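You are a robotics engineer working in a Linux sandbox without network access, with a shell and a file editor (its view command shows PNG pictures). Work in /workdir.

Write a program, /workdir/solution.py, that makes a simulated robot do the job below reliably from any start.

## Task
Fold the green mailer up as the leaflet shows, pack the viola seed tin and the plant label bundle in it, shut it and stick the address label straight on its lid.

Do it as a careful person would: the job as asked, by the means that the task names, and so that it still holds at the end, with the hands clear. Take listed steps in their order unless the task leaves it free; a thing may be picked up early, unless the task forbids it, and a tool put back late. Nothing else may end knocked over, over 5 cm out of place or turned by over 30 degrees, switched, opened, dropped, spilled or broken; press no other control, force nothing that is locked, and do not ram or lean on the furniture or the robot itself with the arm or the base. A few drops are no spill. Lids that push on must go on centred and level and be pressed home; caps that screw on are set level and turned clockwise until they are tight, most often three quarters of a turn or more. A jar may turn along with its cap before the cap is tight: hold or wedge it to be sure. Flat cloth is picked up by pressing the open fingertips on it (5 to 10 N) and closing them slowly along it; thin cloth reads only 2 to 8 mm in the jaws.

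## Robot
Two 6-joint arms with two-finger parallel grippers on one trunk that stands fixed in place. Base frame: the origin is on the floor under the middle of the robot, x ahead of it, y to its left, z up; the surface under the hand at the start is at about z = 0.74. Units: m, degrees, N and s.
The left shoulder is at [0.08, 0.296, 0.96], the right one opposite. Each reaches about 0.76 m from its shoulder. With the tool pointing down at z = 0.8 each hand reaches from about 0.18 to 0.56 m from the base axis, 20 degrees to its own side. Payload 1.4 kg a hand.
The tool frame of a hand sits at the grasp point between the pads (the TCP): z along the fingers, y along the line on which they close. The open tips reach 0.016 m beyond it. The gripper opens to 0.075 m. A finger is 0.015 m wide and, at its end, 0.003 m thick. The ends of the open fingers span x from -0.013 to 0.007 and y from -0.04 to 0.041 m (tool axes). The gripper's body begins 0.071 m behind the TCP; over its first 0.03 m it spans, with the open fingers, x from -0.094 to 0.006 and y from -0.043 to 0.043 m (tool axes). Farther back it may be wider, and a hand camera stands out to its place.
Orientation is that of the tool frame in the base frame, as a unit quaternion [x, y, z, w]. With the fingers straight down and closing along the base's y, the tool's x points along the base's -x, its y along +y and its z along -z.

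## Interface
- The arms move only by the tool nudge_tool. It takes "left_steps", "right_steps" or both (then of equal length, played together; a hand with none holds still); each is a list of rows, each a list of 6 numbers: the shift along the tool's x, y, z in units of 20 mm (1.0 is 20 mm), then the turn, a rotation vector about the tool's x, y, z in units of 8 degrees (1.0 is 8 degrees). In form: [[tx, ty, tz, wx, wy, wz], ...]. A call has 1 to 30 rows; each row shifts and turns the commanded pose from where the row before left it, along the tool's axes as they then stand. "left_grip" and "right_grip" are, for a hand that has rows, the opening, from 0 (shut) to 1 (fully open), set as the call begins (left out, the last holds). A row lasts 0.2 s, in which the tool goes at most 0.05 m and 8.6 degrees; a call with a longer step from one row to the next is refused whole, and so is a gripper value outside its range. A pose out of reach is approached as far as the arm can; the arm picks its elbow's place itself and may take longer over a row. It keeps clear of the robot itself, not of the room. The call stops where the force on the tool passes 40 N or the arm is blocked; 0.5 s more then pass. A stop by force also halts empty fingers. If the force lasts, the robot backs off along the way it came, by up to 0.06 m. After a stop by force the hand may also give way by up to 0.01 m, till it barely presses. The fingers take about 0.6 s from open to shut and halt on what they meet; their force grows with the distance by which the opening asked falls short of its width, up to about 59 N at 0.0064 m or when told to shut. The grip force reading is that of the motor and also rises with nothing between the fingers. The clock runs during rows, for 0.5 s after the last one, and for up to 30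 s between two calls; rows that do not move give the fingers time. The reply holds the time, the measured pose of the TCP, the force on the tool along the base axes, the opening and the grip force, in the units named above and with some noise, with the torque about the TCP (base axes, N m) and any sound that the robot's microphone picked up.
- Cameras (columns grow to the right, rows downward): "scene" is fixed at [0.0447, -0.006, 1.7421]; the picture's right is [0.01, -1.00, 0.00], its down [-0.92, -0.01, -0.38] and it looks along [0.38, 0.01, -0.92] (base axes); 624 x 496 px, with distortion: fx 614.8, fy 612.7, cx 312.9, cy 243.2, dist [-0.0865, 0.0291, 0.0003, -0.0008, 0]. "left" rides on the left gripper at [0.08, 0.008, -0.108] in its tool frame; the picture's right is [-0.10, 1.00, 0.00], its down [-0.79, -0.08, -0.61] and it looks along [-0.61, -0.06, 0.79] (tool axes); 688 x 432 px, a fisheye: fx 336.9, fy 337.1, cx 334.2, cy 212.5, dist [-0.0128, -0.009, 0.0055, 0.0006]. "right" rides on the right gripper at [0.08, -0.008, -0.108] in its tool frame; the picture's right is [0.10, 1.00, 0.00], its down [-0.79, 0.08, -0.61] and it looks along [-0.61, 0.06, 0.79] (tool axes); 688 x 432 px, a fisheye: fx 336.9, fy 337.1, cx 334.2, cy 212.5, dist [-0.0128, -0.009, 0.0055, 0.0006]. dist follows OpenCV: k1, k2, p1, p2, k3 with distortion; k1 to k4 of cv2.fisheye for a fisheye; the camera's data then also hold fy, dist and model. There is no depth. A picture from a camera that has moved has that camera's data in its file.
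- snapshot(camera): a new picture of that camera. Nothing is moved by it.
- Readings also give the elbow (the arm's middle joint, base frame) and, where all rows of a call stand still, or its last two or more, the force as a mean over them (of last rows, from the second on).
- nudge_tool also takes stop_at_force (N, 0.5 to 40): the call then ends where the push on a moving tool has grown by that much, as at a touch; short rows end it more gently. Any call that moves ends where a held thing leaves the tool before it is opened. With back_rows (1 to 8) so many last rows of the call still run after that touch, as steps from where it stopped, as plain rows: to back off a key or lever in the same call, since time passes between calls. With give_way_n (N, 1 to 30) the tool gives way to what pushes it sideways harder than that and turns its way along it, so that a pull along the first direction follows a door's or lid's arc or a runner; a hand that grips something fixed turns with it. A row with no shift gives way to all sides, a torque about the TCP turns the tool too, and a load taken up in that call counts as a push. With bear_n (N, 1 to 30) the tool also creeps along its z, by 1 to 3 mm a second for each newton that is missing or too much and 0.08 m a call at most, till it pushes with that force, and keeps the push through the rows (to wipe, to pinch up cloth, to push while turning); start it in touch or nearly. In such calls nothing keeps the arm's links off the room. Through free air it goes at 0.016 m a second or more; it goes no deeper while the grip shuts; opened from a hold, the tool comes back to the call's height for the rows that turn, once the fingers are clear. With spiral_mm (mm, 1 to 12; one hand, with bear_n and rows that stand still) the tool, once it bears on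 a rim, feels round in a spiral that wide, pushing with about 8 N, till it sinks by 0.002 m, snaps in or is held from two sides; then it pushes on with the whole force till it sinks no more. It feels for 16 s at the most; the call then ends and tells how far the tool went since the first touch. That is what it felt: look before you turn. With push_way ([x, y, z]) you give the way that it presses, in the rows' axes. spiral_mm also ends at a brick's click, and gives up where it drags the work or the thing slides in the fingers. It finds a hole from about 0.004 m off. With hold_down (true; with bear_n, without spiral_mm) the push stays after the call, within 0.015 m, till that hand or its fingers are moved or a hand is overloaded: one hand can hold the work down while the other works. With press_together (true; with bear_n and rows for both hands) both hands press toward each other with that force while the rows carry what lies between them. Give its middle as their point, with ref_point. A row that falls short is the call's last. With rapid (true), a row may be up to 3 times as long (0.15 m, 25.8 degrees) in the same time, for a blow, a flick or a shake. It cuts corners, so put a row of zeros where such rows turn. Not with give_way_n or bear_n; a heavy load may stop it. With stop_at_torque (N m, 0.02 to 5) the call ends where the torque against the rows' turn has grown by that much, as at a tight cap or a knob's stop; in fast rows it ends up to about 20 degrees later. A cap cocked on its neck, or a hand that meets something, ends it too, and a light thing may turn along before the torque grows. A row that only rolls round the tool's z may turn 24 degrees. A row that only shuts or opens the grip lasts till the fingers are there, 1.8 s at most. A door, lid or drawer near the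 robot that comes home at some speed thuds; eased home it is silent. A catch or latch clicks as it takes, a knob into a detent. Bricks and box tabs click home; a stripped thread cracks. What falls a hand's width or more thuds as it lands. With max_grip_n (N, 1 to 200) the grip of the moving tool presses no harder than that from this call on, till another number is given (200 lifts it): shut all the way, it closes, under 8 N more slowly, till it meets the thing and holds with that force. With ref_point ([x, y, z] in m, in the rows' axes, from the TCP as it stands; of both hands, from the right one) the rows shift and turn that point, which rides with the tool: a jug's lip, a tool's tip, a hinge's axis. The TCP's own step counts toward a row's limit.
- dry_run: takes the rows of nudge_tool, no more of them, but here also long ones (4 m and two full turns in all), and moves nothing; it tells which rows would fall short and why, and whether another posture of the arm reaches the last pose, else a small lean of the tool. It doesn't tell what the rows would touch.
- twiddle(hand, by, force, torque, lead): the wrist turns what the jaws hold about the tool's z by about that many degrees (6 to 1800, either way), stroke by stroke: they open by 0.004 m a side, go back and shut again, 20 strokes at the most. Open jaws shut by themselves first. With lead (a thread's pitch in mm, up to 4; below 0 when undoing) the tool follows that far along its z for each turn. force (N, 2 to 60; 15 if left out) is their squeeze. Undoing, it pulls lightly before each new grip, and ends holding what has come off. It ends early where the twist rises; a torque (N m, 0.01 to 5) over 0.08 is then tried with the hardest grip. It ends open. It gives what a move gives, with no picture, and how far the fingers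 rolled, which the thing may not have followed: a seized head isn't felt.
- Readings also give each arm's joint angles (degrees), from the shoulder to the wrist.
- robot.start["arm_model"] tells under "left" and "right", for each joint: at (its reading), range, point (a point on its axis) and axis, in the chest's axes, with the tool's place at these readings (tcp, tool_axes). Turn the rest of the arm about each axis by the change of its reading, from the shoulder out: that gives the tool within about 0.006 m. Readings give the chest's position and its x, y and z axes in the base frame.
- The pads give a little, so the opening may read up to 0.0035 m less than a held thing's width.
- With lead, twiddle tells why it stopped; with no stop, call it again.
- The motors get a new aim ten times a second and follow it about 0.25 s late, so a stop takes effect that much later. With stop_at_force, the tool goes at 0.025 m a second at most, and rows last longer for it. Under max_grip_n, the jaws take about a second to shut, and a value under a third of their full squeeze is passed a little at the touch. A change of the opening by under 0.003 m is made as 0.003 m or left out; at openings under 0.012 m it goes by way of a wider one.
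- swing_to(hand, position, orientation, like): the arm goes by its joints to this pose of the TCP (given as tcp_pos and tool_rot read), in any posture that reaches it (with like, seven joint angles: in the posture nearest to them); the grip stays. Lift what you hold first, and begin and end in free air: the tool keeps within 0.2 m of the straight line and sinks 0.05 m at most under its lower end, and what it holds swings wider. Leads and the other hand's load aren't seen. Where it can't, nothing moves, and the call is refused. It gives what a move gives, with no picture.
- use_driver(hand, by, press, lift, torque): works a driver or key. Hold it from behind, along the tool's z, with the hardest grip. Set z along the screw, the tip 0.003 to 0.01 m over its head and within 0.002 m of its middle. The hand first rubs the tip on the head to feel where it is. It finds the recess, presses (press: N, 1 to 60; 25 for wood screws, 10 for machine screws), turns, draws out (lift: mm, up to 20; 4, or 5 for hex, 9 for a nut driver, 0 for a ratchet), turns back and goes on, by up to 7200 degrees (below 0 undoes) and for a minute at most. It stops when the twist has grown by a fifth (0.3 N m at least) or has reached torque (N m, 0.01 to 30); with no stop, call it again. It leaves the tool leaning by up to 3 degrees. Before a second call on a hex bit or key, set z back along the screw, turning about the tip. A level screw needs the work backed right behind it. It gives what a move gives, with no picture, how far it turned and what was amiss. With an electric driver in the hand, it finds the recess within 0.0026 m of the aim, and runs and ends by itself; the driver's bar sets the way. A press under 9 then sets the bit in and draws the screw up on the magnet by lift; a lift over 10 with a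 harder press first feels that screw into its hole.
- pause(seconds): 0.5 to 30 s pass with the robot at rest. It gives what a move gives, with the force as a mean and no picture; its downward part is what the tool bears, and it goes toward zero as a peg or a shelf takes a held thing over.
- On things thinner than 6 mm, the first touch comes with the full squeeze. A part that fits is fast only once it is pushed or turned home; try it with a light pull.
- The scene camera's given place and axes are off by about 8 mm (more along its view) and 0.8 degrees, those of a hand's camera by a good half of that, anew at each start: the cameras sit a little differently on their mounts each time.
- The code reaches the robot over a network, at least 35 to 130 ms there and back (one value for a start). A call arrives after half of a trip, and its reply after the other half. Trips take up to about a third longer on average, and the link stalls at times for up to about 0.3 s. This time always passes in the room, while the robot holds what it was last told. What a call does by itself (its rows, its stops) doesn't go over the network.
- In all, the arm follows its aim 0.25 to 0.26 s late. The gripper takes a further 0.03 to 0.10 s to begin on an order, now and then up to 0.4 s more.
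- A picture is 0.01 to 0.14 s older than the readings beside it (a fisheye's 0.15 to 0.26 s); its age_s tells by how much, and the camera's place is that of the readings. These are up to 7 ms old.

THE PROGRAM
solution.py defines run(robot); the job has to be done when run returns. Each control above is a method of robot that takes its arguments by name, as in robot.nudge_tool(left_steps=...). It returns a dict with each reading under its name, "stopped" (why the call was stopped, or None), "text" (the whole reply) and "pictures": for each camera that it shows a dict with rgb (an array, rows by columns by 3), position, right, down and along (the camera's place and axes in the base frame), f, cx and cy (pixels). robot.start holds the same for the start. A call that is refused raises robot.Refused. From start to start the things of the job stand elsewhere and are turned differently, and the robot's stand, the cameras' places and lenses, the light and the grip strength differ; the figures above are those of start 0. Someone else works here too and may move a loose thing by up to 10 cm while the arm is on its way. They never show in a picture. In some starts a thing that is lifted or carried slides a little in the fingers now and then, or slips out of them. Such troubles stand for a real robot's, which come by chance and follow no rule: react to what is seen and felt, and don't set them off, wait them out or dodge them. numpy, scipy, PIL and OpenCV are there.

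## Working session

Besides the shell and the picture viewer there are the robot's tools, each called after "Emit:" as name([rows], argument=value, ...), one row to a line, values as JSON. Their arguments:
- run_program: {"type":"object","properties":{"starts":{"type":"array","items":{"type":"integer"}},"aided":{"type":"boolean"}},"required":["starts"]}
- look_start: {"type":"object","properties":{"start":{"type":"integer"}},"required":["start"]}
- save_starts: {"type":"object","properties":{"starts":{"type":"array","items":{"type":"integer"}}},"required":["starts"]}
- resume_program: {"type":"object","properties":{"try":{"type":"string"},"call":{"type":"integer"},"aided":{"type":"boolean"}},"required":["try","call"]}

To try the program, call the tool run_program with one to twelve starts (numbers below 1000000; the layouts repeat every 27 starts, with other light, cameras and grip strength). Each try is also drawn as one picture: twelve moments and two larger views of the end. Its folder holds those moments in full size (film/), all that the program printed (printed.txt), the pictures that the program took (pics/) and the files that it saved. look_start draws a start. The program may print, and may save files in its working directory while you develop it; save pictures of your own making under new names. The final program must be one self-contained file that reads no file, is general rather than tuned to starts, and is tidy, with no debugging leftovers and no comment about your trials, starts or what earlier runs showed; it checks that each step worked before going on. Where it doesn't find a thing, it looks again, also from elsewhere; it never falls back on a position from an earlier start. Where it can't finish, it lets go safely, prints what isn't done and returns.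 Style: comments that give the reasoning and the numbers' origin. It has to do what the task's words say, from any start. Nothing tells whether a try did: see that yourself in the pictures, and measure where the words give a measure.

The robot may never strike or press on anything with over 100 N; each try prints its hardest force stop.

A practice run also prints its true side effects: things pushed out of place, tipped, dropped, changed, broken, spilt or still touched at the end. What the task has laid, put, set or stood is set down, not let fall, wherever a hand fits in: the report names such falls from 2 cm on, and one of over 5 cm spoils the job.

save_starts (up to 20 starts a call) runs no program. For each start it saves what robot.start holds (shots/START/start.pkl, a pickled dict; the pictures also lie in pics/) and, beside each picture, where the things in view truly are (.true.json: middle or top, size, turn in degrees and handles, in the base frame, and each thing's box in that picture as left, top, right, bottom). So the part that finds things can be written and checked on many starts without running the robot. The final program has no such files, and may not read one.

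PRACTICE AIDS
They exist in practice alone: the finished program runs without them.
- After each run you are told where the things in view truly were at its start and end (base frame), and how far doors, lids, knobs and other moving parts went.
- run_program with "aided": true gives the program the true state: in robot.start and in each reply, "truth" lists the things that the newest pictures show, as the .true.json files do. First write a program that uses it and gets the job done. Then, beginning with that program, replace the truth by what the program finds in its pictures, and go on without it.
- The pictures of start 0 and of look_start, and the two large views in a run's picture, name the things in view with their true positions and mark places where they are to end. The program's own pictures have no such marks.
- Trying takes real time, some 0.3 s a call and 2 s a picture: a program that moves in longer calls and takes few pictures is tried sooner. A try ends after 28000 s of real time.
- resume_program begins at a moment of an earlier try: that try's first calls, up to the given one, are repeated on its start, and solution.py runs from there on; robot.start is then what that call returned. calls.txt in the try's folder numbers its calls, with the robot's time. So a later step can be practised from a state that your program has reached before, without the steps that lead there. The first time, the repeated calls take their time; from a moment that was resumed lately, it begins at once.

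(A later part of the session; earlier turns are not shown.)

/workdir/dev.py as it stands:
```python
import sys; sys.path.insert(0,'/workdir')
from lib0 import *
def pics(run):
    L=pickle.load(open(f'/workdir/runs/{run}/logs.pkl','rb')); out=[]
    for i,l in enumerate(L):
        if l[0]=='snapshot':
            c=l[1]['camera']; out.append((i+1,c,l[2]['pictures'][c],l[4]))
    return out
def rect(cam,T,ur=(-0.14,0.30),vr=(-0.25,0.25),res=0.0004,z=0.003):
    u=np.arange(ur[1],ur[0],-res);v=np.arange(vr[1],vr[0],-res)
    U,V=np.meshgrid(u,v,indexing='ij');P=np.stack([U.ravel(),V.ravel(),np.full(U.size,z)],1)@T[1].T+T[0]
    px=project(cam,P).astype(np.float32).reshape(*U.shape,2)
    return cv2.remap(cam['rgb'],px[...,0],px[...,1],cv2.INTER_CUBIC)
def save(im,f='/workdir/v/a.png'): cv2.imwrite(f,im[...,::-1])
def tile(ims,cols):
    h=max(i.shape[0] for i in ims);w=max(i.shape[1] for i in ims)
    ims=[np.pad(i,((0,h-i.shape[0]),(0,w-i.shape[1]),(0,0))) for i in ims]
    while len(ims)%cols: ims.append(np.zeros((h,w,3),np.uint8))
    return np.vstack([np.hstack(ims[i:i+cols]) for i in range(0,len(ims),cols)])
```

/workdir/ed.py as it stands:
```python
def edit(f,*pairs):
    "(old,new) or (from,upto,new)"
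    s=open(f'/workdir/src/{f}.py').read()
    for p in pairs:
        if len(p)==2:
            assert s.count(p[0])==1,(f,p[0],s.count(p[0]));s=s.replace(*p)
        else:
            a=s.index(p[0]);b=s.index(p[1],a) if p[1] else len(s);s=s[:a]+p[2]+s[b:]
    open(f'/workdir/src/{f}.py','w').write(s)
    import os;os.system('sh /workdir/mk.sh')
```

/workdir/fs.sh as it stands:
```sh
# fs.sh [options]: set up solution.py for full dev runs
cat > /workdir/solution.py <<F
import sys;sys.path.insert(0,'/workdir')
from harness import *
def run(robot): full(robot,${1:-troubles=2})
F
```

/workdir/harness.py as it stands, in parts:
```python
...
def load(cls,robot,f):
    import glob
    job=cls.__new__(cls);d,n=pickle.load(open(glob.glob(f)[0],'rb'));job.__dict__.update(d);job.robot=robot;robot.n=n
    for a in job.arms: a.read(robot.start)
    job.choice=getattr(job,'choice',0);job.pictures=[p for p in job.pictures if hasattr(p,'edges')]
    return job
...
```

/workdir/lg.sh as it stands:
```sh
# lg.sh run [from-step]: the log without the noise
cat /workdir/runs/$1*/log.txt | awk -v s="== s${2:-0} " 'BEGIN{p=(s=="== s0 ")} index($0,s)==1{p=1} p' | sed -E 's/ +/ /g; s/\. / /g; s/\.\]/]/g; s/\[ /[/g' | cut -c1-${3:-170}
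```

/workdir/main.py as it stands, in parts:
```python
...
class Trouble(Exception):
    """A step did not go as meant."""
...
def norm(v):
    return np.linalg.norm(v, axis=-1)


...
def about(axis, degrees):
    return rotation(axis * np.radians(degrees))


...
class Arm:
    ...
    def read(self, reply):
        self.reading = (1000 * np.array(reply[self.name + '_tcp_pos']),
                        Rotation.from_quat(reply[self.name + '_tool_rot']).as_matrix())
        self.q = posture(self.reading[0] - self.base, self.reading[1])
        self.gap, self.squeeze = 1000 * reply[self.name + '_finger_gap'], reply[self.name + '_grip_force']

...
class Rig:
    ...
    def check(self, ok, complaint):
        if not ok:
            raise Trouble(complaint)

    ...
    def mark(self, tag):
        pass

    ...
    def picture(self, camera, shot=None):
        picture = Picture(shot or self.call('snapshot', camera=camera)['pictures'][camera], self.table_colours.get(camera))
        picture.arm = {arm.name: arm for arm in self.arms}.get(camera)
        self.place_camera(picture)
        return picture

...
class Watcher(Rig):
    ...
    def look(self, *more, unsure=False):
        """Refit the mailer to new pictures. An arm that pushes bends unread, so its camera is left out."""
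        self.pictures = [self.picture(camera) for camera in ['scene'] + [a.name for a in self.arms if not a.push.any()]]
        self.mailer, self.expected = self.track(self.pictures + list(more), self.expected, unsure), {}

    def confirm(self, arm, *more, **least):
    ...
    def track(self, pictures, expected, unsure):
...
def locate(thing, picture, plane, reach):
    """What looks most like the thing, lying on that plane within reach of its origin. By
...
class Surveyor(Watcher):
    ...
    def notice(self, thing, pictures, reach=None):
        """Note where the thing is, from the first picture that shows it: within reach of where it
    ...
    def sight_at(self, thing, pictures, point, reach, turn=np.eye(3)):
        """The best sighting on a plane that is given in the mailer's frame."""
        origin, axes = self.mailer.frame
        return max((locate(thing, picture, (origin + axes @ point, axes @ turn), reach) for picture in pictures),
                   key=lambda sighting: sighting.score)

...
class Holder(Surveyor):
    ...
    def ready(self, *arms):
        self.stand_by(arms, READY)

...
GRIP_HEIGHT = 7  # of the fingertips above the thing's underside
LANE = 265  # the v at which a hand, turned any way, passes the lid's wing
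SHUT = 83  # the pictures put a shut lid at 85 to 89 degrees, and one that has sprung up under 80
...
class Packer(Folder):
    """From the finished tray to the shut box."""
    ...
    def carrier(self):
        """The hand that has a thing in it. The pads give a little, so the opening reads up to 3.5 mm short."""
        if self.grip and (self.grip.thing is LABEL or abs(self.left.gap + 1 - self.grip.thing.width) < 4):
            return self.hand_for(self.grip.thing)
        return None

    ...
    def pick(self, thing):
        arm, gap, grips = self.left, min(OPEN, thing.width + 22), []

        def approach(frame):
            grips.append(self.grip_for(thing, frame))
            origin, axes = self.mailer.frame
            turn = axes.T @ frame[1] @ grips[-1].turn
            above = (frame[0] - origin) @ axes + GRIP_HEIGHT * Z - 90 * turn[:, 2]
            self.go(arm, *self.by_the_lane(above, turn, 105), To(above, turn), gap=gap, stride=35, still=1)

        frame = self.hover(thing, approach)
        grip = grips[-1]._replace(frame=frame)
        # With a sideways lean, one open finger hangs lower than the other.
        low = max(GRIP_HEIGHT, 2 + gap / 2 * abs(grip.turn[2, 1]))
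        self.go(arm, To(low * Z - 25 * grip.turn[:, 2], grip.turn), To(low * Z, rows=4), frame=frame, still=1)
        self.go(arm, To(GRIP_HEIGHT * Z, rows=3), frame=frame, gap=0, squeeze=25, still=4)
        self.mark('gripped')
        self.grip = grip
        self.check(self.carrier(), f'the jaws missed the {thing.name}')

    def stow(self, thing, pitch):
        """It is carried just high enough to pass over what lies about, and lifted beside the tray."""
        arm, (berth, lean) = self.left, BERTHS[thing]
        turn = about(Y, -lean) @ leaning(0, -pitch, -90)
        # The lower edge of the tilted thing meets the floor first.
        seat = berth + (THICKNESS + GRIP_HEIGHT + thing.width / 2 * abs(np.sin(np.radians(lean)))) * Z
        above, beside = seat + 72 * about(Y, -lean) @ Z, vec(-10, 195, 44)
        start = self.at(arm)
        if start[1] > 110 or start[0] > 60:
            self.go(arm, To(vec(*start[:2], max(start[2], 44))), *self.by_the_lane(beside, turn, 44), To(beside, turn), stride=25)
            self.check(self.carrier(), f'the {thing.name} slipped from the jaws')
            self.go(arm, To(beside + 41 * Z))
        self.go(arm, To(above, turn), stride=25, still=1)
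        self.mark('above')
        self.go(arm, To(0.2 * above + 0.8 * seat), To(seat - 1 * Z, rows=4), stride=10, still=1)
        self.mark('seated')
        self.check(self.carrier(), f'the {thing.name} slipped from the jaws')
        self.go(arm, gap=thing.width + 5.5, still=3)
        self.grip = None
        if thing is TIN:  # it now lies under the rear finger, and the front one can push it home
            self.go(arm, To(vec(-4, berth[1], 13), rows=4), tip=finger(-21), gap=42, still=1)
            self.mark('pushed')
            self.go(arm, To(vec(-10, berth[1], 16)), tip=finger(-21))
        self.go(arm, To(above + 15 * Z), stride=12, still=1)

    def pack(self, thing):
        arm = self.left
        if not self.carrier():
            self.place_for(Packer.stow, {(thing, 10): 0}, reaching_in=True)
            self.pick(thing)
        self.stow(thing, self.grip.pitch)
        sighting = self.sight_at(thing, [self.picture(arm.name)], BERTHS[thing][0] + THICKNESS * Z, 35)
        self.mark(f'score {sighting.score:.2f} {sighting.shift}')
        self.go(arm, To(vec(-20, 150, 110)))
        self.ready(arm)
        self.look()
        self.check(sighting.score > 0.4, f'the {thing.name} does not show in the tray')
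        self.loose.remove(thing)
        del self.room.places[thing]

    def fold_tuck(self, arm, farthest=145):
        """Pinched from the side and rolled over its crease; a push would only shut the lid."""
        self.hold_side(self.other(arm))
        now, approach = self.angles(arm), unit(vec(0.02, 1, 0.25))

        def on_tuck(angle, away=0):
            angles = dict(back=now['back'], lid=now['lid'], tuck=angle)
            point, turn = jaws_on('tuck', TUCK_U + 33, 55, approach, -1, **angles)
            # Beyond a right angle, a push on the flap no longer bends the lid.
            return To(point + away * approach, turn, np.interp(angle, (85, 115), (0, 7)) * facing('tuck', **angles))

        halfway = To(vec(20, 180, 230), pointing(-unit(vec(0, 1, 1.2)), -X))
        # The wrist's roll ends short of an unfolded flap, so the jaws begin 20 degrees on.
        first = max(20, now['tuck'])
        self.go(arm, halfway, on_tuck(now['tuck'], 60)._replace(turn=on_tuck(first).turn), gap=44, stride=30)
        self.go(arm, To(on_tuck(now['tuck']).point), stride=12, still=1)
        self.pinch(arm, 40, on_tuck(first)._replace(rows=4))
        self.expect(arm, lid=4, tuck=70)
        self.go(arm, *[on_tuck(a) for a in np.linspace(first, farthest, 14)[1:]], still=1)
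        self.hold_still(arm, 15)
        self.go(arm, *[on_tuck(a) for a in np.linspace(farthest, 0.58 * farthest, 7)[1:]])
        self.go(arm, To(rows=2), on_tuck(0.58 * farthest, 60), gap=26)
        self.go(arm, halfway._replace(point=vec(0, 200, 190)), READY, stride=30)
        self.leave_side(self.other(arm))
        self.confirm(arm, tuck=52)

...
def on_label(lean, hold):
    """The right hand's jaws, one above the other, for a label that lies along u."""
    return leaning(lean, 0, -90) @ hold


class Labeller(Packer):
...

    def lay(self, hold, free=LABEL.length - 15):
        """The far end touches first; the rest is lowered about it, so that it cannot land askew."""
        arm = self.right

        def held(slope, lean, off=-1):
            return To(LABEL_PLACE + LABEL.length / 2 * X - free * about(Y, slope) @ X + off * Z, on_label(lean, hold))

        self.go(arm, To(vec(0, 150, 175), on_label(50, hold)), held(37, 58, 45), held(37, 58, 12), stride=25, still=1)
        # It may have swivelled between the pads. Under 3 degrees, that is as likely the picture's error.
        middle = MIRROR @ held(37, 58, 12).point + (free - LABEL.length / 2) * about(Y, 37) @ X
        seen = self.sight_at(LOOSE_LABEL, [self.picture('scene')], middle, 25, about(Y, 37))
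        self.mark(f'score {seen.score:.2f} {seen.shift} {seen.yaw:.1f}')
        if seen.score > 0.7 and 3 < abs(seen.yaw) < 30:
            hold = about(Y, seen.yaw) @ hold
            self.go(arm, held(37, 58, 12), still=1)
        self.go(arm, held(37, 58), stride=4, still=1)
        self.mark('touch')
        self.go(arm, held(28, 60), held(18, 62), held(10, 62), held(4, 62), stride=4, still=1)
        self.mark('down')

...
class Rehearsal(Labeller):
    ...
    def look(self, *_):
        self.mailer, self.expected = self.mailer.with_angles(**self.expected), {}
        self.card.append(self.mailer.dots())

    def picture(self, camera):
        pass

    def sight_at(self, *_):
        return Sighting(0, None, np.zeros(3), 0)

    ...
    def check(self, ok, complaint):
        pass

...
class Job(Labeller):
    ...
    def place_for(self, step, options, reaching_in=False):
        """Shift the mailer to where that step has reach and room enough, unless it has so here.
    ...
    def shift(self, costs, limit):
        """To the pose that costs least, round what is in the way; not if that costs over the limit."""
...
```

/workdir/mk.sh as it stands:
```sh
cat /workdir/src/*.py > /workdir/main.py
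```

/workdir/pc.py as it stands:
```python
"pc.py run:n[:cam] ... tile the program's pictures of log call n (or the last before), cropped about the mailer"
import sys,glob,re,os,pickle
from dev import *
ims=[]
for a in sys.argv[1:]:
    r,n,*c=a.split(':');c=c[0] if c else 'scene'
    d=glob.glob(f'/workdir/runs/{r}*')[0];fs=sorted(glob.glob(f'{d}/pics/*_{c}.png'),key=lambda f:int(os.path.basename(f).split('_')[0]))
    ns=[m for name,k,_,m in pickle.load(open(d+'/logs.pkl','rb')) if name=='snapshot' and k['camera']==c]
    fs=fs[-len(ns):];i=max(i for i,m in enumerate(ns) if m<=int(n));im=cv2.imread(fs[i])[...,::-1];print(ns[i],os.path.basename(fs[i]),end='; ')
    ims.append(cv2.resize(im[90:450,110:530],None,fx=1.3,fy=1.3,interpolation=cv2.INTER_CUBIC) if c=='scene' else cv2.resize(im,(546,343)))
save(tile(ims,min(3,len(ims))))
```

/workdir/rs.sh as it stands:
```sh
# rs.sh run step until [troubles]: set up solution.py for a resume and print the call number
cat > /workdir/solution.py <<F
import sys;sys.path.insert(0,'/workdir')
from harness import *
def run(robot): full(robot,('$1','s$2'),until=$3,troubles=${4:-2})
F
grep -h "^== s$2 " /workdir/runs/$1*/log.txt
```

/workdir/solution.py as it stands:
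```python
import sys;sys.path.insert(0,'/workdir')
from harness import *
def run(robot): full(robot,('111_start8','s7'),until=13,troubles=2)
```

Emit:
resume_program(try="111_start8", call=323, aided=true)

```text
start 8: the program ran to its end; ended at 1021 s after 209 calls; force stops 1, the hardest at 40 N; side effects: none; picture: runs/113_start8/film.png
truly, at the start (base frame, m): green mailer middle [0.291, 0.1, 0.741], turned -114.0 degrees; viola seed tin middle [0.523, 0.278, 0.748], turned 9.0 degrees; green mailer inside top [0.294, 0.099, 0.743], turned -114.0 degrees; plant label bundle middle [0.279, 0.403, 0.748], turned 143.0 degrees; address label middle [0.393, -0.292, 0.815], turned -100.0 degrees; green mailer right outer wall middle [0.24, -0.013, 0.741], turned to -0.0 degrees (shut 90.0, open 0.0); green mailer right wall top middle [0.227, -0.044, 0.741], turned to 0.0 degrees (shut 90.0, open 0.0); green mailer right back ear middle [0.32, -0.037, 0.741], turned to 0.0 degrees (shut 90.0, open 0.0); green mailer right inner wall middle [0.213, -0.075, 0.741], turned to 0.0 degrees (shut 90.0, open 0.0); green mailer right front ear middle [0.169, 0.03, 0.741], turned to -0.0 degrees (shut 90.0, open 0.0); green mailer back wall middle [0.368, 0.066, 0.741], turned to -0.0 degrees (shut 90.0, open 0.0); green mailer front wall middle [0.214, 0.134, 0.741], turned to 0.0 degrees (shut 90.0, open 0.0); green mailer right lid wing middle [0.401, -0.063, 0.741], turned to 0.0 degrees (shut 90.0, open 0.0); green mailer lid middle [0.443, 0.033, 0.741], turned to -0.0 degrees (shut 90.0, open 0.0); green mailer left front ear middle [0.261, 0.237, 0.741], turned to -0.0 degrees (shut 90.0, open 0.0); green mailer left wall top middle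 [0.354, 0.245, 0.741], turned to 0.0 degrees (shut 90.0, open 0.0)
truly, at the end (base frame, m): green mailer middle [0.395, -0.051, 0.741], turned -65.0 degrees; viola seed tin middle [0.418, -0.043, 0.751], turned -65.0 degrees; green mailer inside top [0.399, -0.049, 0.743], turned -65.0 degrees; plant label bundle middle [0.343, -0.018, 0.786], turned 131.0 degrees; address label middle [0.393, -0.292, 0.815], turned -100.0 degrees; label feeder middle [0.433, -0.3, 0.777], turned -100.0 degrees; green mailer right wall top middle [0.434, -0.133, 0.803], turned to 80.9 degrees (shut 90.0, open 0.0); green mailer right lid wing middle [0.488, -0.123, 0.855], turned to -10.5 degrees (shut 90.0, open 0.0); green mailer right outer wall middle [0.435, -0.136, 0.772], turned to 89.6 degrees (shut 90.0, open 0.0); green mailer right inner wall middle [0.432, -0.129, 0.774], turned to 98.3 degrees (shut 90.0, open 0.0); green mailer front wall middle [0.347, -0.074, 0.772], turned to 89.3 degrees (shut 90.0, open 0.0); green mailer left lid wing middle [0.396, 0.064, 0.855], turned to -0.7 degrees (shut 90.0, open 0.0); green mailer lid middle [0.44, -0.03, 0.854], turned to 6.3 degrees (shut 90.0, open 0.0); green mailer tuck flap middle [0.433, -0.034, 0.933], turned to -0.0 degrees (shut 90.0, open 0.0); green mailer back wall middle [0.444, -0.028, 0.772], turned to 89.3 degrees (shut 90.0, open 0.0); green mailer left wall top middle [0.357, 0.031, 0.803], turned to 81.2 degrees (shut 90.0, open 0.0)
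truly, parts that move: green mailer right outer wall turns from 90 (shut) to 0 (open) degrees: -0 at the start, -1.9 to 89.8 on the way, 89.6 at the end; green mailer right wall top turns from 90 (shut) to 0 (open) degrees: 0 at the start, 0 to 98.3 on the way, 80.9 at the end; green mailer right back ear turns from 90 (shut) to 0 (open) degrees: 0 at the start, -26.1 to 159.5 on the way, 89.5 at the end; green mailer right inner wall turns from 90 (shut) to 0 (open) degrees: 0 at the start, -1.9 to 106.8 on the way, 98.3 at the end; green mailer right front ear turns from 90 (shut) to 0 (open) degrees: -0 at the start, -27.9 to 155.2 on the way, 89.5 at the end; green mailer back wall turns from 90 (shut) to 0 (open) degrees: -0 at the start, -0 to 94.1 on the way, 89.3 at the end; green mailer front wall turns from 90 (shut) to 0 (open) degrees: 0 at the start, 0 to 146.8 on the way, 89.3 at the end; green mailer right lid wing turns from 90 (shut) to 0 (open) degrees: 0 at the start, -47.2 to 39.7 on the way, -10.5 at the end
455 While trying to pack the label bundle: a move stopped in row 6 (left hand): the held thing left the tool.
494 While trying to pack the label bundle: the plant label bundle was not found.
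532 While trying to pack the label bundle: the plant label bundle was not found.
```

```bash
cd /workdir && sh lg.sh 113_start8 | grep -v LOOK | cut -c1-140; python pc.py 113_start8:453 113_start8:476 113_start8:478:left
```

```text
== s7 fold the other side wall call 323 clock 0 MB 104
 plan [443 75 10] Rroom=10
 plan -> [400 135 -4]
328 pinched fw=88 | d [-1 -3] 0 L[-12 89 31][3 -1 1]g8.8
340 pinched fw=88 | d [1 -2] 0 L[-10 89 32][5 0 2]g8.8
346 lid rlw=-47 rbe=95 l=1 fw=88 | d [2 -1] 0 L[-13 90 29][2 0 -1]g8.8 R[90 113 106][6 6 -4]g0.0
357 edge9 rbe=95 fw=88 rfe=91 llw=-1 | d [1 -0] 0 L[-13 88 30][3 -3 0]g8.8 R[-1 182 14][-9 -2 0]g75.0
360 prised row=11 rlw=-11 rwt=50 riw=14 | d [1 0] 0 L[-13 89 29][3 -2 -1]g8.8 R[0 137 81][-8 4 -9]g74.9
367 pinched rwt=29 fw=88 rfe=91 | d [1 -2] 0 L[-13 88 29][4 -3 -1]g8.8 R[-2 195 28][-2 2 1]g2.3
369 top row=76 rwt=18 riw=-2 | d [2 1] 1 L[-12 89 29][4 -2 -1]g8.9 R[-1 98 115][-1 5 7]g2.3
377 arc row=90 rbe=94 rwt=98 fw=88 riw=22 rfe=91 | d [0 -2] 0 L[-14 87 29][5 -3 -1]g8.9 R[0 95 43][-3 6 -7]g50.5
380 down rbe=91 riw=52 | d [0 -2] 0 L[-14 87 29][5 -3 -1]g8.9 R[-3 77 20][-2 0 2]g35.7
382 squeezed rwt=73 riw=107 | d [1 -2] 0 L[-14 87 29][5 -3 -1]g8.9 R[0 90 22][0 0 7]g8.5
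 ! 384 heard: click, click
385 10 rwt=81 riw=100 | d [1 -2] 0 L[-14 87 29][5 -3 -1]g8.9 R[-2 91 19][-2 1 5]g9.2
== s8 pack the seed tin call 396 clock 792.9 MB 334
 plan [405 135 -4] card=17 Llid=8
 plan -> [400 -15 12]
401 pinched fw=89 | d [0 -2] 0 L[-12 89 31][3 0 1]g8.8
414 gripped tf=0 fw=89 | d [-2 -0] 0 L[190 262 6][3 -1 -1]g54.5
418 above | d [-2 -0] 0 L[-6 -7 85][-3 3 -2]g54.3
420 seated | d [-2 -0] 0 L[10 -5 19][-5 5 4]g54.3
423 pushed | d [-2 -0] 0 L[16 -10 24][0 0 5]g42.3
427 score 0.77 [7.9 4.3 0 ] | d [-2 -0] 0 L[-3 -10 102][0 0 1]g42.2
== s9 pack the label bundle call 432 clock 853.0 MB 334
 plan [395 -13 11] Llid=14
 plan -> [400 -45 28]
437 pinched fw=89 | d [-2 0] 0 L[-14 91 29][1 2 -1]g8.8
 plan [397 -45 27] Lchest=5 Llid=3
450 gripped fw=89 | d [-3 -0] 0 L[99 461 5][-1 0 -2]g18.6
454 above | d [0 -5] -2 L[-21 -5 80][1 0 -2]g18.4
 ! 455 stopped in row 6 (left hand): the held thing left the tool; the commanded pose is now the measured one
455 TROUBLE While trying to pack the label bundle: a move stopped in row 6 (left hand): the held thing left the tool.
 plan [401 -49 26] Lchest=5 Llid=4
494 TROUBLE While trying to pack the label bundle: the plant label bundle was not found.
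 plan [402 -49 26] Lchest=5 Llid=4
532 TROUBLE While trying to pack the label bundle: the plant label bundle was not found.
450 494_scene.png; 472 516_scene.png; 478 522_left.png; 
```

View /workdir/v/a.png

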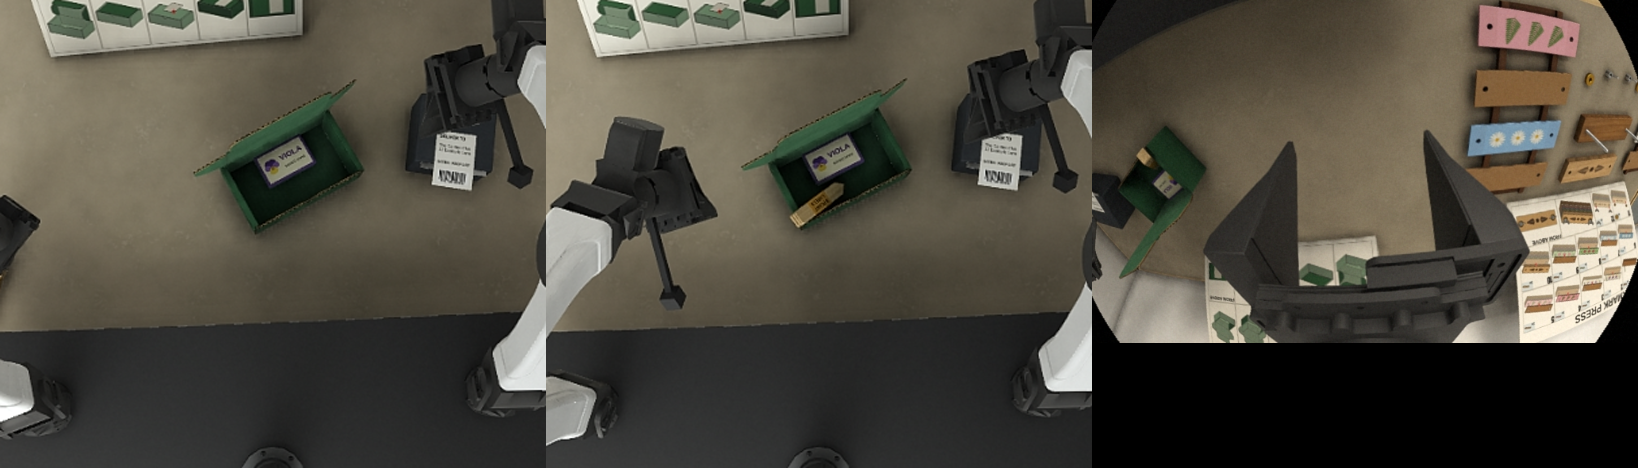

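```bash
cd /workdir && python - <<'E'
from ed import edit
edit('8_pack',
("""        self.mark('gripped')
        self.grip = grip
""","""        seen = locate(thing, self.picture(arm.name), frame, 60)
        self.mark(f'gripped score {seen.score:.2f} {seen.shift} {seen.yaw:.0f}')
        self.check(seen.score > 0.3 and abs(seen.shift[0]) < 12, f'the {thing.name} is not in the middle of the jaws')
        self.grip = grip
"""),
("""        self.mark('above')
""","""        seen = self.sight_at(thing, [self.picture(arm.name)], above - GRIP_HEIGHT * Z, 40, about(Y, -lean))
        self.mark(f'above score {seen.score:.2f} {seen.shift} {seen.yaw:.0f}')
"""))
E
sh rs.sh 113_start8 8 9 3
```

```text
== s8 pack the seed tin call 396 clock 792.9 MB 334
```

Emit:
resume_program(try="113_start8", call=396, aided=true)

```text
start 8: the program ran to its end; ended at 952 s after 103 calls; force stops 0; side effects: none; picture: runs/114_start8/film.png
truly, at the start (base frame, m): green mailer middle [0.291, 0.1, 0.741], turned -114.0 degrees; viola seed tin middle [0.523, 0.278, 0.748], turned 9.0 degrees; green mailer inside top [0.294, 0.099, 0.743], turned -114.0 degrees; plant label bundle middle [0.279, 0.403, 0.748], turned 143.0 degrees; address label middle [0.393, -0.292, 0.815], turned -100.0 degrees; green mailer right outer wall middle [0.24, -0.013, 0.741], turned to -0.0 degrees (shut 90.0, open 0.0); green mailer right wall top middle [0.227, -0.044, 0.741], turned to 0.0 degrees (shut 90.0, open 0.0); green mailer right back ear middle [0.32, -0.037, 0.741], turned to 0.0 degrees (shut 90.0, open 0.0); green mailer right inner wall middle [0.213, -0.075, 0.741], turned to 0.0 degrees (shut 90.0, open 0.0); green mailer right front ear middle [0.169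, 0.03, 0.741], turned to -0.0 degrees (shut 90.0, open 0.0); green mailer back wall middle [0.368, 0.066, 0.741], turned to -0.0 degrees (shut 90.0, open 0.0); green mailer front wall middle [0.214, 0.134, 0.741], turned to 0.0 degrees (shut 90.0, open 0.0); green mailer right lid wing middle [0.401, -0.063, 0.741], turned to 0.0 degrees (shut 90.0, open 0.0); green mailer lid middle [0.443, 0.033, 0.741], turned to -0.0 degrees (shut 90.0, open 0.0); green mailer left front ear middle [0.261, 0.237, 0.741], turned to -0.0 degrees (shut 90.0, open 0.0); green mailer left wall top middle [0.354, 0.245, 0.741], turned to 0.0 degrees (shut 90.0, open 0.0)
truly, at the end (base frame, m): green mailer middle [0.395, -0.052, 0.741], turned -66.0 degrees; viola seed tin middle [0.418, -0.044, 0.751], turned -66.0 degrees; green mailer inside top [0.398, -0.05, 0.743], turned -66.0 degrees; plant label bundle middle [0.372, -0.064, 0.751], turned 116.0 degrees; address label middle [0.393, -0.292, 0.815], turned -100.0 degrees; label feeder middle [0.433, -0.3, 0.777], turned -100.0 degrees; green mailer left lid wing middle [0.397, 0.064, 0.854], turned to -0.7 degrees (shut 90.0, open 0.0); green mailer right wall top middle [0.431, -0.134, 0.803], turned to 81.1 degrees (shut 90.0, open 0.0); green mailer left wall top middle [0.358, 0.031, 0.803], turned to 81.3 degrees (shut 90.0, open 0.0); green mailer right lid wing middle [0.485, -0.125, 0.855], turned to -10.4 degrees (shut 90.0, open 0.0); green mailer right outer wall middle [0.433, -0.137, 0.772], turned to 89.6 degrees (shut 90.0, open 0.0); green mailer left outer wall middle [0.357, 0.034, 0.772], turned to 89.6 degrees (shut 90.0, open 0.0); green mailer right inner wall middle [0.43, -0.131, 0.774], turned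 to 98.2 degrees (shut 90.0, open 0.0); green mailer left inner wall middle [0.36, 0.027, 0.774], turned to 98.0 degrees (shut 90.0, open 0.0); green mailer right back ear middle [0.459, -0.122, 0.771], turned to 89.5 degrees (shut 90.0, open 0.0); green mailer lid middle [0.439, -0.032, 0.854], turned to 6.4 degrees (shut 90.0, open 0.0)
truly, parts that move: green mailer right outer wall turns from 90 (shut) to 0 (open) degrees: -0 at the start, -1.9 to 89.8 on the way, 89.6 at the end; green mailer right wall top turns from 90 (shut) to 0 (open) degrees: 0 at the start, 0 to 98.3 on the way, 81.1 at the end; green mailer right back ear turns from 90 (shut) to 0 (open) degrees: 0 at the start, 0 to 95.4 on the way, 89.5 at the end; green mailer right inner wall turns from 90 (shut) to 0 (open) degrees: 0 at the start, -1.9 to 106.8 on the way, 98.2 at the end; green mailer right front ear turns from 90 (shut) to 0 (open) degrees: -0 at the start, -0 to 90.9 on the way, 89.5 at the end; green mailer back wall turns from 90 (shut) to 0 (open) degrees: -0 at the start, -0 to 89.4 on the way, 89.4 at the end; green mailer front wall turns from 90 (shut) to 0 (open) degrees: 0 at the start, 0 to 89.3 on the way, 89.3 at the end; green mailer right lid wing turns from 90 (shut) to 0 (open) degrees: 0 at the start, -47.2 to 0 on the way, -10.4 at the end
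453 While trying to pack the label bundle: the plant label bundle is not in the middle of the jaws.
```

```bash
cd /workdir && sh lg.sh 114_start8 | grep -E "score|TROU" | cut -c1-140; python pc.py $(grep -E "gripped|above" runs/114_start8/log.txt | awk '{print "114_start8:"$1":left"}')
```

```text
415 gripped score 0.63 [1.5 -0.5 0 ] -0 tf=0 fw=89 | d [-2 -0] 0 L[188 263 7][4 -1 0]g54.6
420 above score 0.64 [-2.2 7.6 -0 ] 89 | d [-2 -0] 0 L[-6 -6 84][-3 4 -2]g54.6
429 score 0.78 [6.6 3.3 0 ] | d [-2 -1] 0 L[-2 -10 102][0 0 1]g42.0
453 gripped score 0.64 [-61.5 -14.1 0 ] 17 fw=89 | d [-2 -0] 0 L[100 461 6][-1 0 -1]g18.4
453 TROUBLE While trying to pack the label bundle: the plant label bundle is not in the middle of the jaws.
483 gripped score 0.68 [0.5 0.5 0 ] -0 fw=89 | d [-2 -0] 1 L[62 509 7][1 -1 0]g21.3
488 above score 0.67 [-0.4 2 -0 ] 89 | d [1 -5] -2 L[-21 -6 83][0 -1 1]g21.3
494 score 0.82 [-0.9 4 0 ] | d [-1 -6] -3 L[-23 -4 96][-2 1 -1]g27.3
414 463_left.png; 419 468_left.png; 452 501_left.png; 482 531_left.png; 487 536_left.png; 
```

View /workdir/v/a.png

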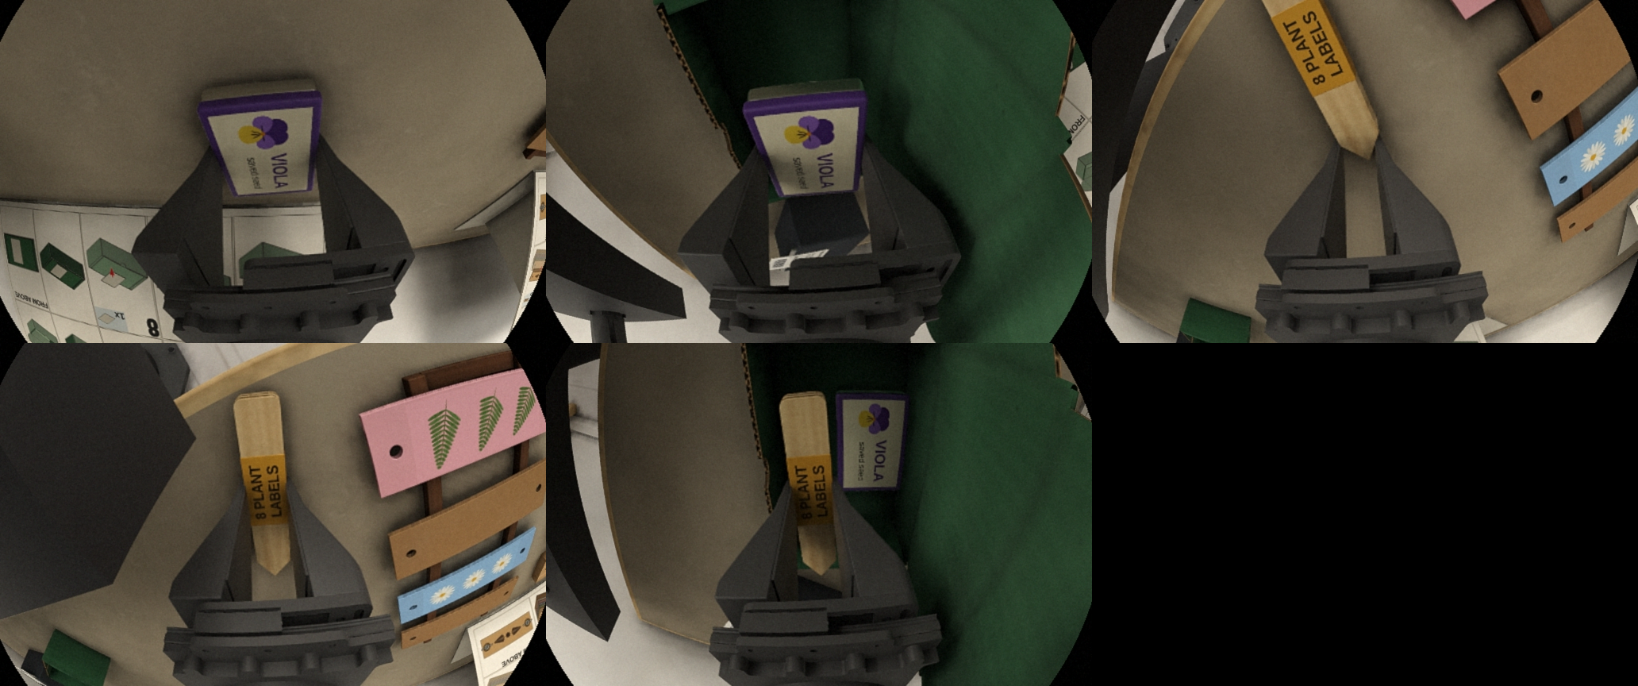

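```bash
cd /workdir && python - <<'E'
from ed import edit
edit('8_pack',
("""        seen = self.sight_at(thing, [self.picture(arm.name)], above - GRIP_HEIGHT * Z, 40, about(Y, -lean))
        self.mark(f'above score {seen.score:.2f} {seen.shift} {seen.yaw:.0f}')
        self.go(arm, To(0.2 * above + 0.8 * seat), To(seat - 1 * Z, rows=4), stride=10, still=1)
""","""        seen = self.sight_at(thing, [self.picture(arm.name)], above - GRIP_HEIGHT * Z, 40, about(Y, -lean))
        self.mark(f'above score {seen.score:.2f} {seen.shift} {seen.yaw:.0f}')
        slid = seen.shift[1] * Y * (seen.score > IN_THE_JAWS)
        self.go(arm, To(above - slid), To(0.2 * above + 0.8 * seat - slid), To(seat - slid - 1 * Z, rows=4), stride=10, still=1)
"""),
("seen.score > 0.3 and abs(seen.shift[0]) < 12","seen.score > IN_THE_JAWS and abs(seen.shift[0]) < 12"),
("LANE = 265","IN_THE_JAWS = 0.45  # with the fingers beside it, a thing only correlates by about 0.65\nLANE = 265"),
("    def pack(self, thing):","    def fold_tuck(",
'''    def in_tray(self, thing, pictures):
        seen = self.sight_at(thing, pictures, THICKNESS * Z, 45)
        self.mark(f'score {seen.score:.2f} {seen.shift}')
        return seen.score

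    def pack(self, thing):
        """One that has slipped from the jaws may have landed in the tray."""
        arm = self.left
        if self.carrier() or self.in_tray(thing, self.pictures) < thing.sure:
            if not self.carrier():
                self.place_for(Packer.stow, {(thing, 10): 0}, reaching_in=True)
                self.pick(thing)
            self.stow(thing, self.grip.pitch)
            from_above = self.picture(arm.name)
            self.go(arm, To(vec(-20, 150, 110)))
            self.ready(arm)
            self.look()
            self.check(self.in_tray(thing, [from_above]) > 0.5, f'the {thing.name} does not show in the tray')
        self.loose.remove(thing)
        del self.room.places[thing]

'''))
edit('5_watch',
("""        self.pictures = [self.picture(camera) for camera in ['scene'] + [a.name for a in self.arms if not a.push.any()]]
        self.mailer, self.expected = self.track(self.pictures + list(more), self.expected, unsure), {}
""","""        cameras = ['scene'] + [arm.name for arm in self.arms if not arm.push.any()]
        self.pictures = [*map(self.picture, cameras), *more]
        self.mailer, self.expected = self.track(self.pictures, self.expected, unsure), {}
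"""))
E
cat src/2_vision.py; sh fs.sh troubles=4
```

```text
# ---------------------------------------------------------------------------- pictures

# Colours are divided by the table's, which takes out the light and the camera's cast. The card
# then reads as below, and anything grey, such as a hand, as a multiple of (1, 1.08, 1.26).
CARD_COLOUR = vec(0.39, 0.73, 0.60)
EXCESS_GREEN = vec(-0.69, 1, -0.31)  # gives zero on both table and grey, 0.275 on the card


def sample(image, pixels, outside=0.0):
    return ndimage.map_coordinates(image, [pixels[..., 1], pixels[..., 0]], order=1, cval=outside)


def ridges(image, steepness):
    """Edge points to a fraction of a pixel, with the direction in which the image rises."""
    slope = np.stack([cv2.Sobel(image, cv2.CV_32F, *d, scale=1 / 8) for d in ((1, 0), (0, 1))], -1)
    size = norm(slope)
    rows, columns = np.nonzero(size > steepness)
    pixels, uphill, here = np.c_[columns, rows].astype(float), unit(slope[rows, columns]), size[rows, columns]
    before, after = sample(size, pixels - uphill), sample(size, pixels + uphill)
    peak = (here >= before) & (here > after)
    shift = (before - after)[peak] / (before - 2 * here + after)[peak] / 2
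    return pixels[peak] + shift[:, None] * uphill[peak], uphill[peak]


class Picture:
    """One picture with its camera's place; eye and axes are corrected by the calibration."""

    def __init__(self, shot, table_colour=None):
        self.focal, self.middle = vec(shot['f'], shot.get('fy', shot['f'])), vec(shot['cx'], shot['cy'])
        self.fisheye = shot.get('model') == 'fisheye'
        self.lens = np.array(shot.get('dist', np.zeros(5)), float)
        self.eye = 1000 * np.array(shot['position'], float)
        self.axes = Rotation.from_matrix(np.array([shot['right'], shot['down'], shot['along']]).T).as_matrix()
        self.told = self.eye, self.axes
        self.rgb, self.table_colour = shot['rgb'], np.ones(3)
        self.table_colour = self.guess_table_colour(self.colours()) if table_colour is None else table_colour
        red, green, blue = np.moveaxis(self.colours(), -1, 0)
        excess = (self.colours() @ EXCESS_GREEN).astype(np.float32)
        greenness, blueness = excess / (green + 0.08), (blue - red) / (blue + red + 0.05)
        self.card = greenness > 0.17  # half the card's
        self.table = (abs(greenness) < 0.07) & (abs(blueness) < 0.055) & (green > 0.35) & (green < 1.4)
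        # Where the mailer surely is not. Pale things count only from a hand: from above they may be an arm.
        behind = self.table | ((green > 1.3) & ~self.card & self.fisheye)
        self.background = cv2.erode(behind.astype(np.uint8), np.ones((5, 5), np.uint8))
        # The leaflet's green drawings are small patches of their own.
        labels, sizes = cv2.connectedComponentsWithStats(self.card.astype(np.uint8))[1:3]
        self.mailer = self.card & (sizes[labels, cv2.CC_STAT_AREA] > (1500 if self.fisheye else 700))
        self.edges = self.card_edges(excess, green, behind.astype(np.float32))

    def colours(self):
        return cv2.GaussianBlur(self.rgb.astype(np.float32), (0, 0), 0.9) / self.table_colour.astype(np.float32)

    @staticmethod
    def guess_table_colour(rgb):
        """The card is green under any cast. It suggests the table's colour, which is then sought nearby."""
        colours = rgb[::3, ::3].reshape(-1, 3) + 1
        card = colours[colours @ EXCESS_GREEN > 0.25 * colours[:, 1] + 3]
        if len(card) < 100:
            raise Trouble('no green card in view')
        guess = np.median(card, 0) / CARD_COLOUR
        for spread in (0.06, 0.04, 0.04):
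            ratio = np.log(colours / guess)
            shade = ratio.mean(1)
            near = (abs(shade) < 0.3) & (norm(ratio - shade[:, None]) < spread)
            guess = np.median(colours[near], 0) if near.sum() > 100 else guess
        return guess

    def bend(self, flat):
        """The lens: ideal image coordinates (angles, in a fisheye) to real ones."""
        r2, k = (flat ** 2).sum(-1, keepdims=True), self.lens
        if self.fisheye:
            return flat * (1 + r2 * (k[0] + r2 * (k[1] + r2 * (k[2] + r2 * k[3]))))
        skew = k[[3, 2]]
        return flat * (1 + r2 * (k[0] + r2 * (k[1] + r2 * k[4])) + 2 * (flat @ skew)[..., None]) + r2 * skew

    def pixels(self, points):
        seen = (points - self.eye) @ self.axes
        if self.fisheye:
            flat = unit(seen[..., :2]) * np.arctan2(norm(seen[..., :2]), seen[..., 2])[..., None]
        else:
            flat = seen[..., :2] / np.maximum(seen[..., 2:], 1)
        return self.bend(np.clip(flat, -1.6, 1.6)) * self.focal + self.middle

    def rays(self, pixels):
        """Unit rays in the camera's own axes."""
        flat = real = (pixels - self.middle) / self.focal
        for _ in range(8):
            flat = flat + real - self.bend(flat)
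        if self.fisheye:
            angle = norm(flat)[..., None]
            return np.concatenate([unit(flat) * np.sin(angle), np.cos(angle)], -1)
        return unit(np.concatenate([flat, np.ones_like(flat[..., :1])], -1))

    def lookup(self, image, points):
        """The image's values where these points show, and zero out of view."""
        column, row = np.moveaxis(np.rint(self.pixels(points)).astype(int), -1, 0)
        inside = (column >= 0) & (column < image.shape[1]) & (row >= 0) & (row < image.shape[0])
        values = image[row * inside, column * inside]
        values[~inside] = 0
        return values

    def card_edges(self, excess, green, behind, most=450):
        """Rays through the card's edges, the direction across each, and which of them are firm.

        Card against background is firm: it must be the mailer's outline. Card against card may be
        an edge or a shadow. Card against anything else may be a hand in front of it, and is left out.
        """
        card = self.mailer.astype(np.float32)
        pixels, inward = ridges(excess, 0.025)
        within, beyond = pixels + 2.5 * inward, pixels - 3.5 * inward
        firm = (sample(card, within) > 0.9) & (sample(behind, beyond) > 0.9) & (sample(behind, beyond - 2 * inward) > 0.5)
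        folds, uphill = ridges(np.log(green + 0.25), 0.03)
        inner = (sample(card, folds + 4 * uphill) > 0.9) & (sample(card, folds - 4 * uphill) > 0.9)
        groups = [np.c_[pixels, inward][firm], np.c_[folds, uphill][inner]]
        groups = [g[np.linspace(0, len(g) - 1, min(len(g), most)).astype(int)] for g in groups]
        found = np.vstack(groups)
        rays = self.rays(found[:, :2])
        along = self.rays(found[:, :2] + found[:, [3, 2]] * [-1, 1])
        return rays, unit(np.cross(rays, along)), np.arange(len(found)) < len(groups[0])


Match = namedtuple('Match', 'gap normal ray depth panel firm')


def match_edges(mailer, picture, eye, axes):
    """Pair each edge point with an edge of the model; gap is how far it lies outside that edge.

    With the eye, an edge spans a plane, and a convex panel shows where a ray is inside all of its
    planes. That holds for any lens.
    """
    rays, across, firm = picture.edges
    rays, across, each = rays @ axes.T, across @ axes.T, np.arange(len(rays))
    normals = mailer.turns[:, :, 2]
    ends = mailer.edges - eye
    height = (ends[:, 0, 0] * normals).sum(1)
    ends = ends - (np.sign(height)[:, None] * normals * THICKNESS / 2)[:, None, None]  # the face in view
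    planes = unit(np.cross(ends[:, :, 0], ends[:, :, 1])) * -np.sign(height)[:, None, None]
    beyond = np.einsum('ni,pei->npe', rays, planes, optimize=True)
    edge, outside = beyond.argmax(2), beyond.max(2)
    # Seen edge-on, the planes leave an endless sliver: a cone round the panel cuts it off.
    corners = unit(ends[:, :, 0])
    axis = unit(corners.sum(1))
    width = np.arccos(np.einsum('pei,pi->pe', corners, axis).min(1))
    outside = np.maximum(outside, np.arccos(np.clip(rays @ axis.T, -1, 1)) - width - 0.003)
    a, b = np.moveaxis(ends[np.arange(len(NAMES)), edge], 2, 0)
    normal = planes[np.arange(len(NAMES)), edge]
    depth = norm(np.cross(a, b)) / (norm(np.cross(rays[:, None], b - a)) + 1e-9)
    depth = np.minimum(depth, np.maximum(norm(a), norm(b)))
    gap = outside * depth
    cover = np.where(gap < -3, abs(height / (rays @ normals.T + 1e-9)), np.inf).min(1)
    hidden = depth > cover[:, None] + 6
    askew = abs(np.einsum('npi,ni->np', normal, across)) < 0.9
    loose = abs(gap) + 1000 * (hidden | askew)
    panel = np.where(firm, outside.argmin(1), loose.argmin(1))
    gap = np.where(firm | (loose[each, panel] < 1000), gap[each, panel], 1000)
    return Match(gap, normal[each, panel], rays, depth[each, panel], panel, firm)


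def edge_noise(match, picture):
    """Half a pixel from the picture and 0.7 mm from the model's outline."""
    return np.hypot(0.7, 0.5 * match.depth / picture.focal[0])


Fit = namedtuple('Fit', 'mailer cameras weight')


def fit_mailer(mailer, pictures, pose_doubt, angle_doubts, camera_doubt, reaches, firm_only=False):
    """Robust Gauss-Newton on the edges for the mailer's pose, some creases and a small shift and
    turn of each camera. The doubts are the priors' spreads; reaches say from how far an edge
    pulls in each round. weight is the inverse covariance of the unknowns, in that order.
    """
    creases = list(angle_doubts)
    first = 3 + len(creases)
    prior = 1 / np.r_[pose_doubt, list(angle_doubts.values()), np.tile(np.repeat(camera_doubt, 3), len(pictures))] ** 2
    change, start, degree = np.zeros(len(prior)), mailer, np.radians(1)
    for reach in reaches:
        weight, pull = np.diag(prior), prior * change
        cameras = change[first:].reshape(-1, 6)
        for i, (picture, camera) in enumerate(zip(pictures, cameras)):
            eye = picture.eye + camera[:3]
            m = match_edges(mailer, picture, eye, rotation(degree * camera[3:]) @ picture.axes)
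            points = eye + m.ray * m.depth[:, None]
            slope = np.zeros((len(points), len(prior)))
            slope[:, :2] = -m.normal[:, :2]
            slope[:, 2] = -degree * np.cross(points - mailer.frame[0], m.normal)[:, 2]
            for k, crease in enumerate(creases):
                hinge, axis = mailer.hinge(crease)
                slope[:, 3 + k] = -degree * (np.cross(points - hinge, m.normal) @ axis) * Mailer.CARRIES[crease][m.panel]
            slope[:, first + 6 * i:first + 6 * i + 6] = np.c_[m.normal, degree * np.cross(points - eye, m.normal)]
            noise = edge_noise(m, picture)
            scale = np.maximum(np.where(m.firm, reach, min(reach, 4)), 2 * noise)
            # Neighbouring points share their errors, so ten of them count as one.
            trust = np.where(m.firm, 0.1, 0 if firm_only else 0.04) / (1 + (m.gap / scale) ** 2) ** 2 / (scale / 2) ** 2
            weight += slope.T @ (slope * trust[:, None])
            pull += slope.T @ (trust * m.gap)
        change -= np.linalg.solve(weight, pull)
        mailer = Mailer(start.pose + change[:3],
                        {**start.angles, **{c: start.angles[c] + d for c, d in zip(creases, change[3:])}})
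    return Fit(mailer, change[first:].reshape(-1, 6), weight)


def search_pose(mailer, pictures, poses):
    """Of these poses, the one that puts most of the model on card and least of it on the table."""
    origin, axes = mailer.frame
    dots = (mailer.dots()[::3] - origin) @ axes
    scores = np.zeros(len(poses))
    for picture in pictures:
        votes = picture.card.astype(np.int8) - picture.table
        for yaw in np.unique(poses[:, 2]):
            these = poses[:, 2] == yaw
            points = (dots @ about(Z, yaw).T + TABLE_Z * Z) + (poses[these] * [1, 1, 0])[:, None]
            scores[these] += picture.lookup(votes, points).mean(1)
    return Mailer(poses[scores.argmax()], mailer.angles), scores.max()
```

```bash
cd /workdir && python - <<'E'
from ed import edit
edit('9_label',
("    def lay(self, hold, free=LABEL.length - 15):","        self.go(arm, held(37, 58), stride=4",
'''    def lay(self, hold):
        """The far end touches first; the rest is lowered about it, so that it cannot land askew."""
        arm, free = self.right, LABEL.length / 2 - PEEL[2][0]  # the length beyond the fingertips

        def held(slope, lean, off=-1):
            return To(LABEL_PLACE + LABEL.length / 2 * X - free * about(Y, slope) @ X + off * Z, on_label(lean, hold))

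        self.go(arm, To(vec(0, 150, 175), on_label(50, hold)), held(37, 58, 45), held(37, 58, 12), stride=25, still=1)
        picture, middle = self.picture('scene'), MIRROR @ held(37, 58, 12).point + (free - LABEL.length / 2) * about(Y, 37) @ X
        seen = self.sight_at(LOOSE_LABEL, [picture], middle, 25, about(Y, 37))
        self.mark(f'score {seen.score:.2f} {seen.shift} {seen.yaw:.1f}')
        if seen.score < 0.65 and self.notice(LABEL, [picture], 130):
            self.grip = None
            raise Trouble('the label stayed on its feeder')
        # It may have slid or swivelled between the pads. Under 3 mm or degrees, that is as likely the picture's error.
        if seen.score > 0.65 and abs(seen.yaw) < 30:
            free += seen.shift[0] * (abs(seen.shift[0]) > 3)
            hold = about(Y, seen.yaw * (abs(seen.yaw) > 3)) @ hold
            self.go(arm, held(37, 58, 12), still=1)
'''))
edit('A_job',("return Sighting(0, None, np.zeros(3), 0)","return Sighting(1, None, np.zeros(3), 0)"))
E
cat > w4.py <<'E'
import pickle,glob,sys,re,numpy as np
for d in sorted(sum([glob.glob(f'runs/{r}_*') for r in sys.argv[1:]],[])):
    try: L=pickle.load(open(d+'/logs.pkl','rb'))
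    except Exception: continue
    last={};out=[]
    for nm,k,r,m in L:
        if nm!='snapshot': continue
        for t in r.get('truth',[]):
            if t['name'] in('viola seed tin','plant label bundle','address label','label feeder') and 'centre' in t:
                c=1000*np.array(t['centre']);p=last.get(t['name'])
                if p is not None and np.linalg.norm(c-p[0])>5 and abs(c[2]-p[0][2])<1 and c[2] not in (751,802) and (c[2]<750 or c[2]>770 and t['name'][0] in 'al'): out.append(f"{t['name'].split()[-1]} {np.linalg.norm(c-p[0]):.0f}mm@{p[1]}-{m}")
                last[t['name']]=c,m
    sc=re.findall(r'score (0\.\d\d \[.*?\] -?\d+\.\d)',open(d+'/log.txt').read())
    print(d[5:].ljust(12),*out,'|',*[re.sub(r' +',' ',s) for s in sc])
E
python w4.py 103 104 106 111
```

```text
103_start0   bundle 7mm@443-446 |
103_start1   |
103_start3   |
103_start4   bundle 16mm@148-150 bundle 7mm@412-415 |
103_start5   |
103_start6   |
104_start10  |
104_start11  tin 10mm@284-288 |
104_start12  |
104_start14  |
104_start17  bundle 11mm@205-212 label 8mm@388-389 label 5mm@488-494 |
104_start2   |
104_start7   |
104_start8   |
104_start9   |
106_start13  | 0.80 [-1. 3. 0.] -0.6 0.82 [1. 0.5 0. ] -0.6
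106_start15  tin 45mm@117-122 |
106_start16  | 0.78 [ 3.5 0.5 -0. ] 3.1 0.80 [3. 0.5 0. ] 0.9
106_start18  | 0.78 [ 2. -0.5 -0. ] -0.3 0.83 [2. 0.5 0. ] 0.0
106_start19  | 0.80 [ 4. -3. -0.] -0.6 0.81 [ 5. -3. 0.] -0.6
106_start20  tin 90mm@407-412 |
106_start21  | 0.80 [ 3.5 -2. -0. ] -0.6 0.83 [ 4. -3. 0.] -1.4
106_start22  | 0.77 [ 3. -1.5 -0. ] 0.0 0.83 [ 2. -2.5 0. ] -0.3
106_start23  tin 5mm@183-188 | 0.76 [ 1. 0. -0.] 0.3 0.81 [ 2. -2.5 0. ] 0.6
106_start25  label 11mm@627-628 label 224mm@658-660 |
106_start26  |
111_start12  tin 41mm@385-388 | 0.78 [ 7. -4.5 -0. ] -0.9 0.81 [ 2.5 -3.5 0. ] -0.9
111_start14  | 0.80 [ 4.5 -1. -0. ] 0.6 0.83 [ 5. -2.5 0. ] 0.9
111_start15  | 0.78 [ 7.5 -3.5 -0. ] 0.3 0.82 [ 5.5 -7. 0. ] 0.3
111_start17  bundle 8mm@126-131 bundle 9mm@166-168 bundle 36mm@294-298 |
111_start24  | 0.77 [-2. 0.5 0. ] -1.4 0.83 [-0.5 1.5 0. ] 0.0
111_start26  | 0.80 [ 4.5 -9. -0. ] -1.7 0.82 [ 2. -5.5 0. ] -1.4
111_start7   bundle 8mm@284-289 bundle 8mm@291-298 | 0.79 [ 0.9 -4.5 0. ] 1.1 0.82 [ 5. -4.5 0. ] 0.9
111_start8   bundle 80mm@507-510 | 0.75 [-6. -2.5 0. ] -2.0 0.82 [-5. -5.5 0. ] -1.4
111_start9   | 0.78 [ 0. -7.5 0. ] -0.8 0.84 [ 2. -8. 0.] -0.3
```

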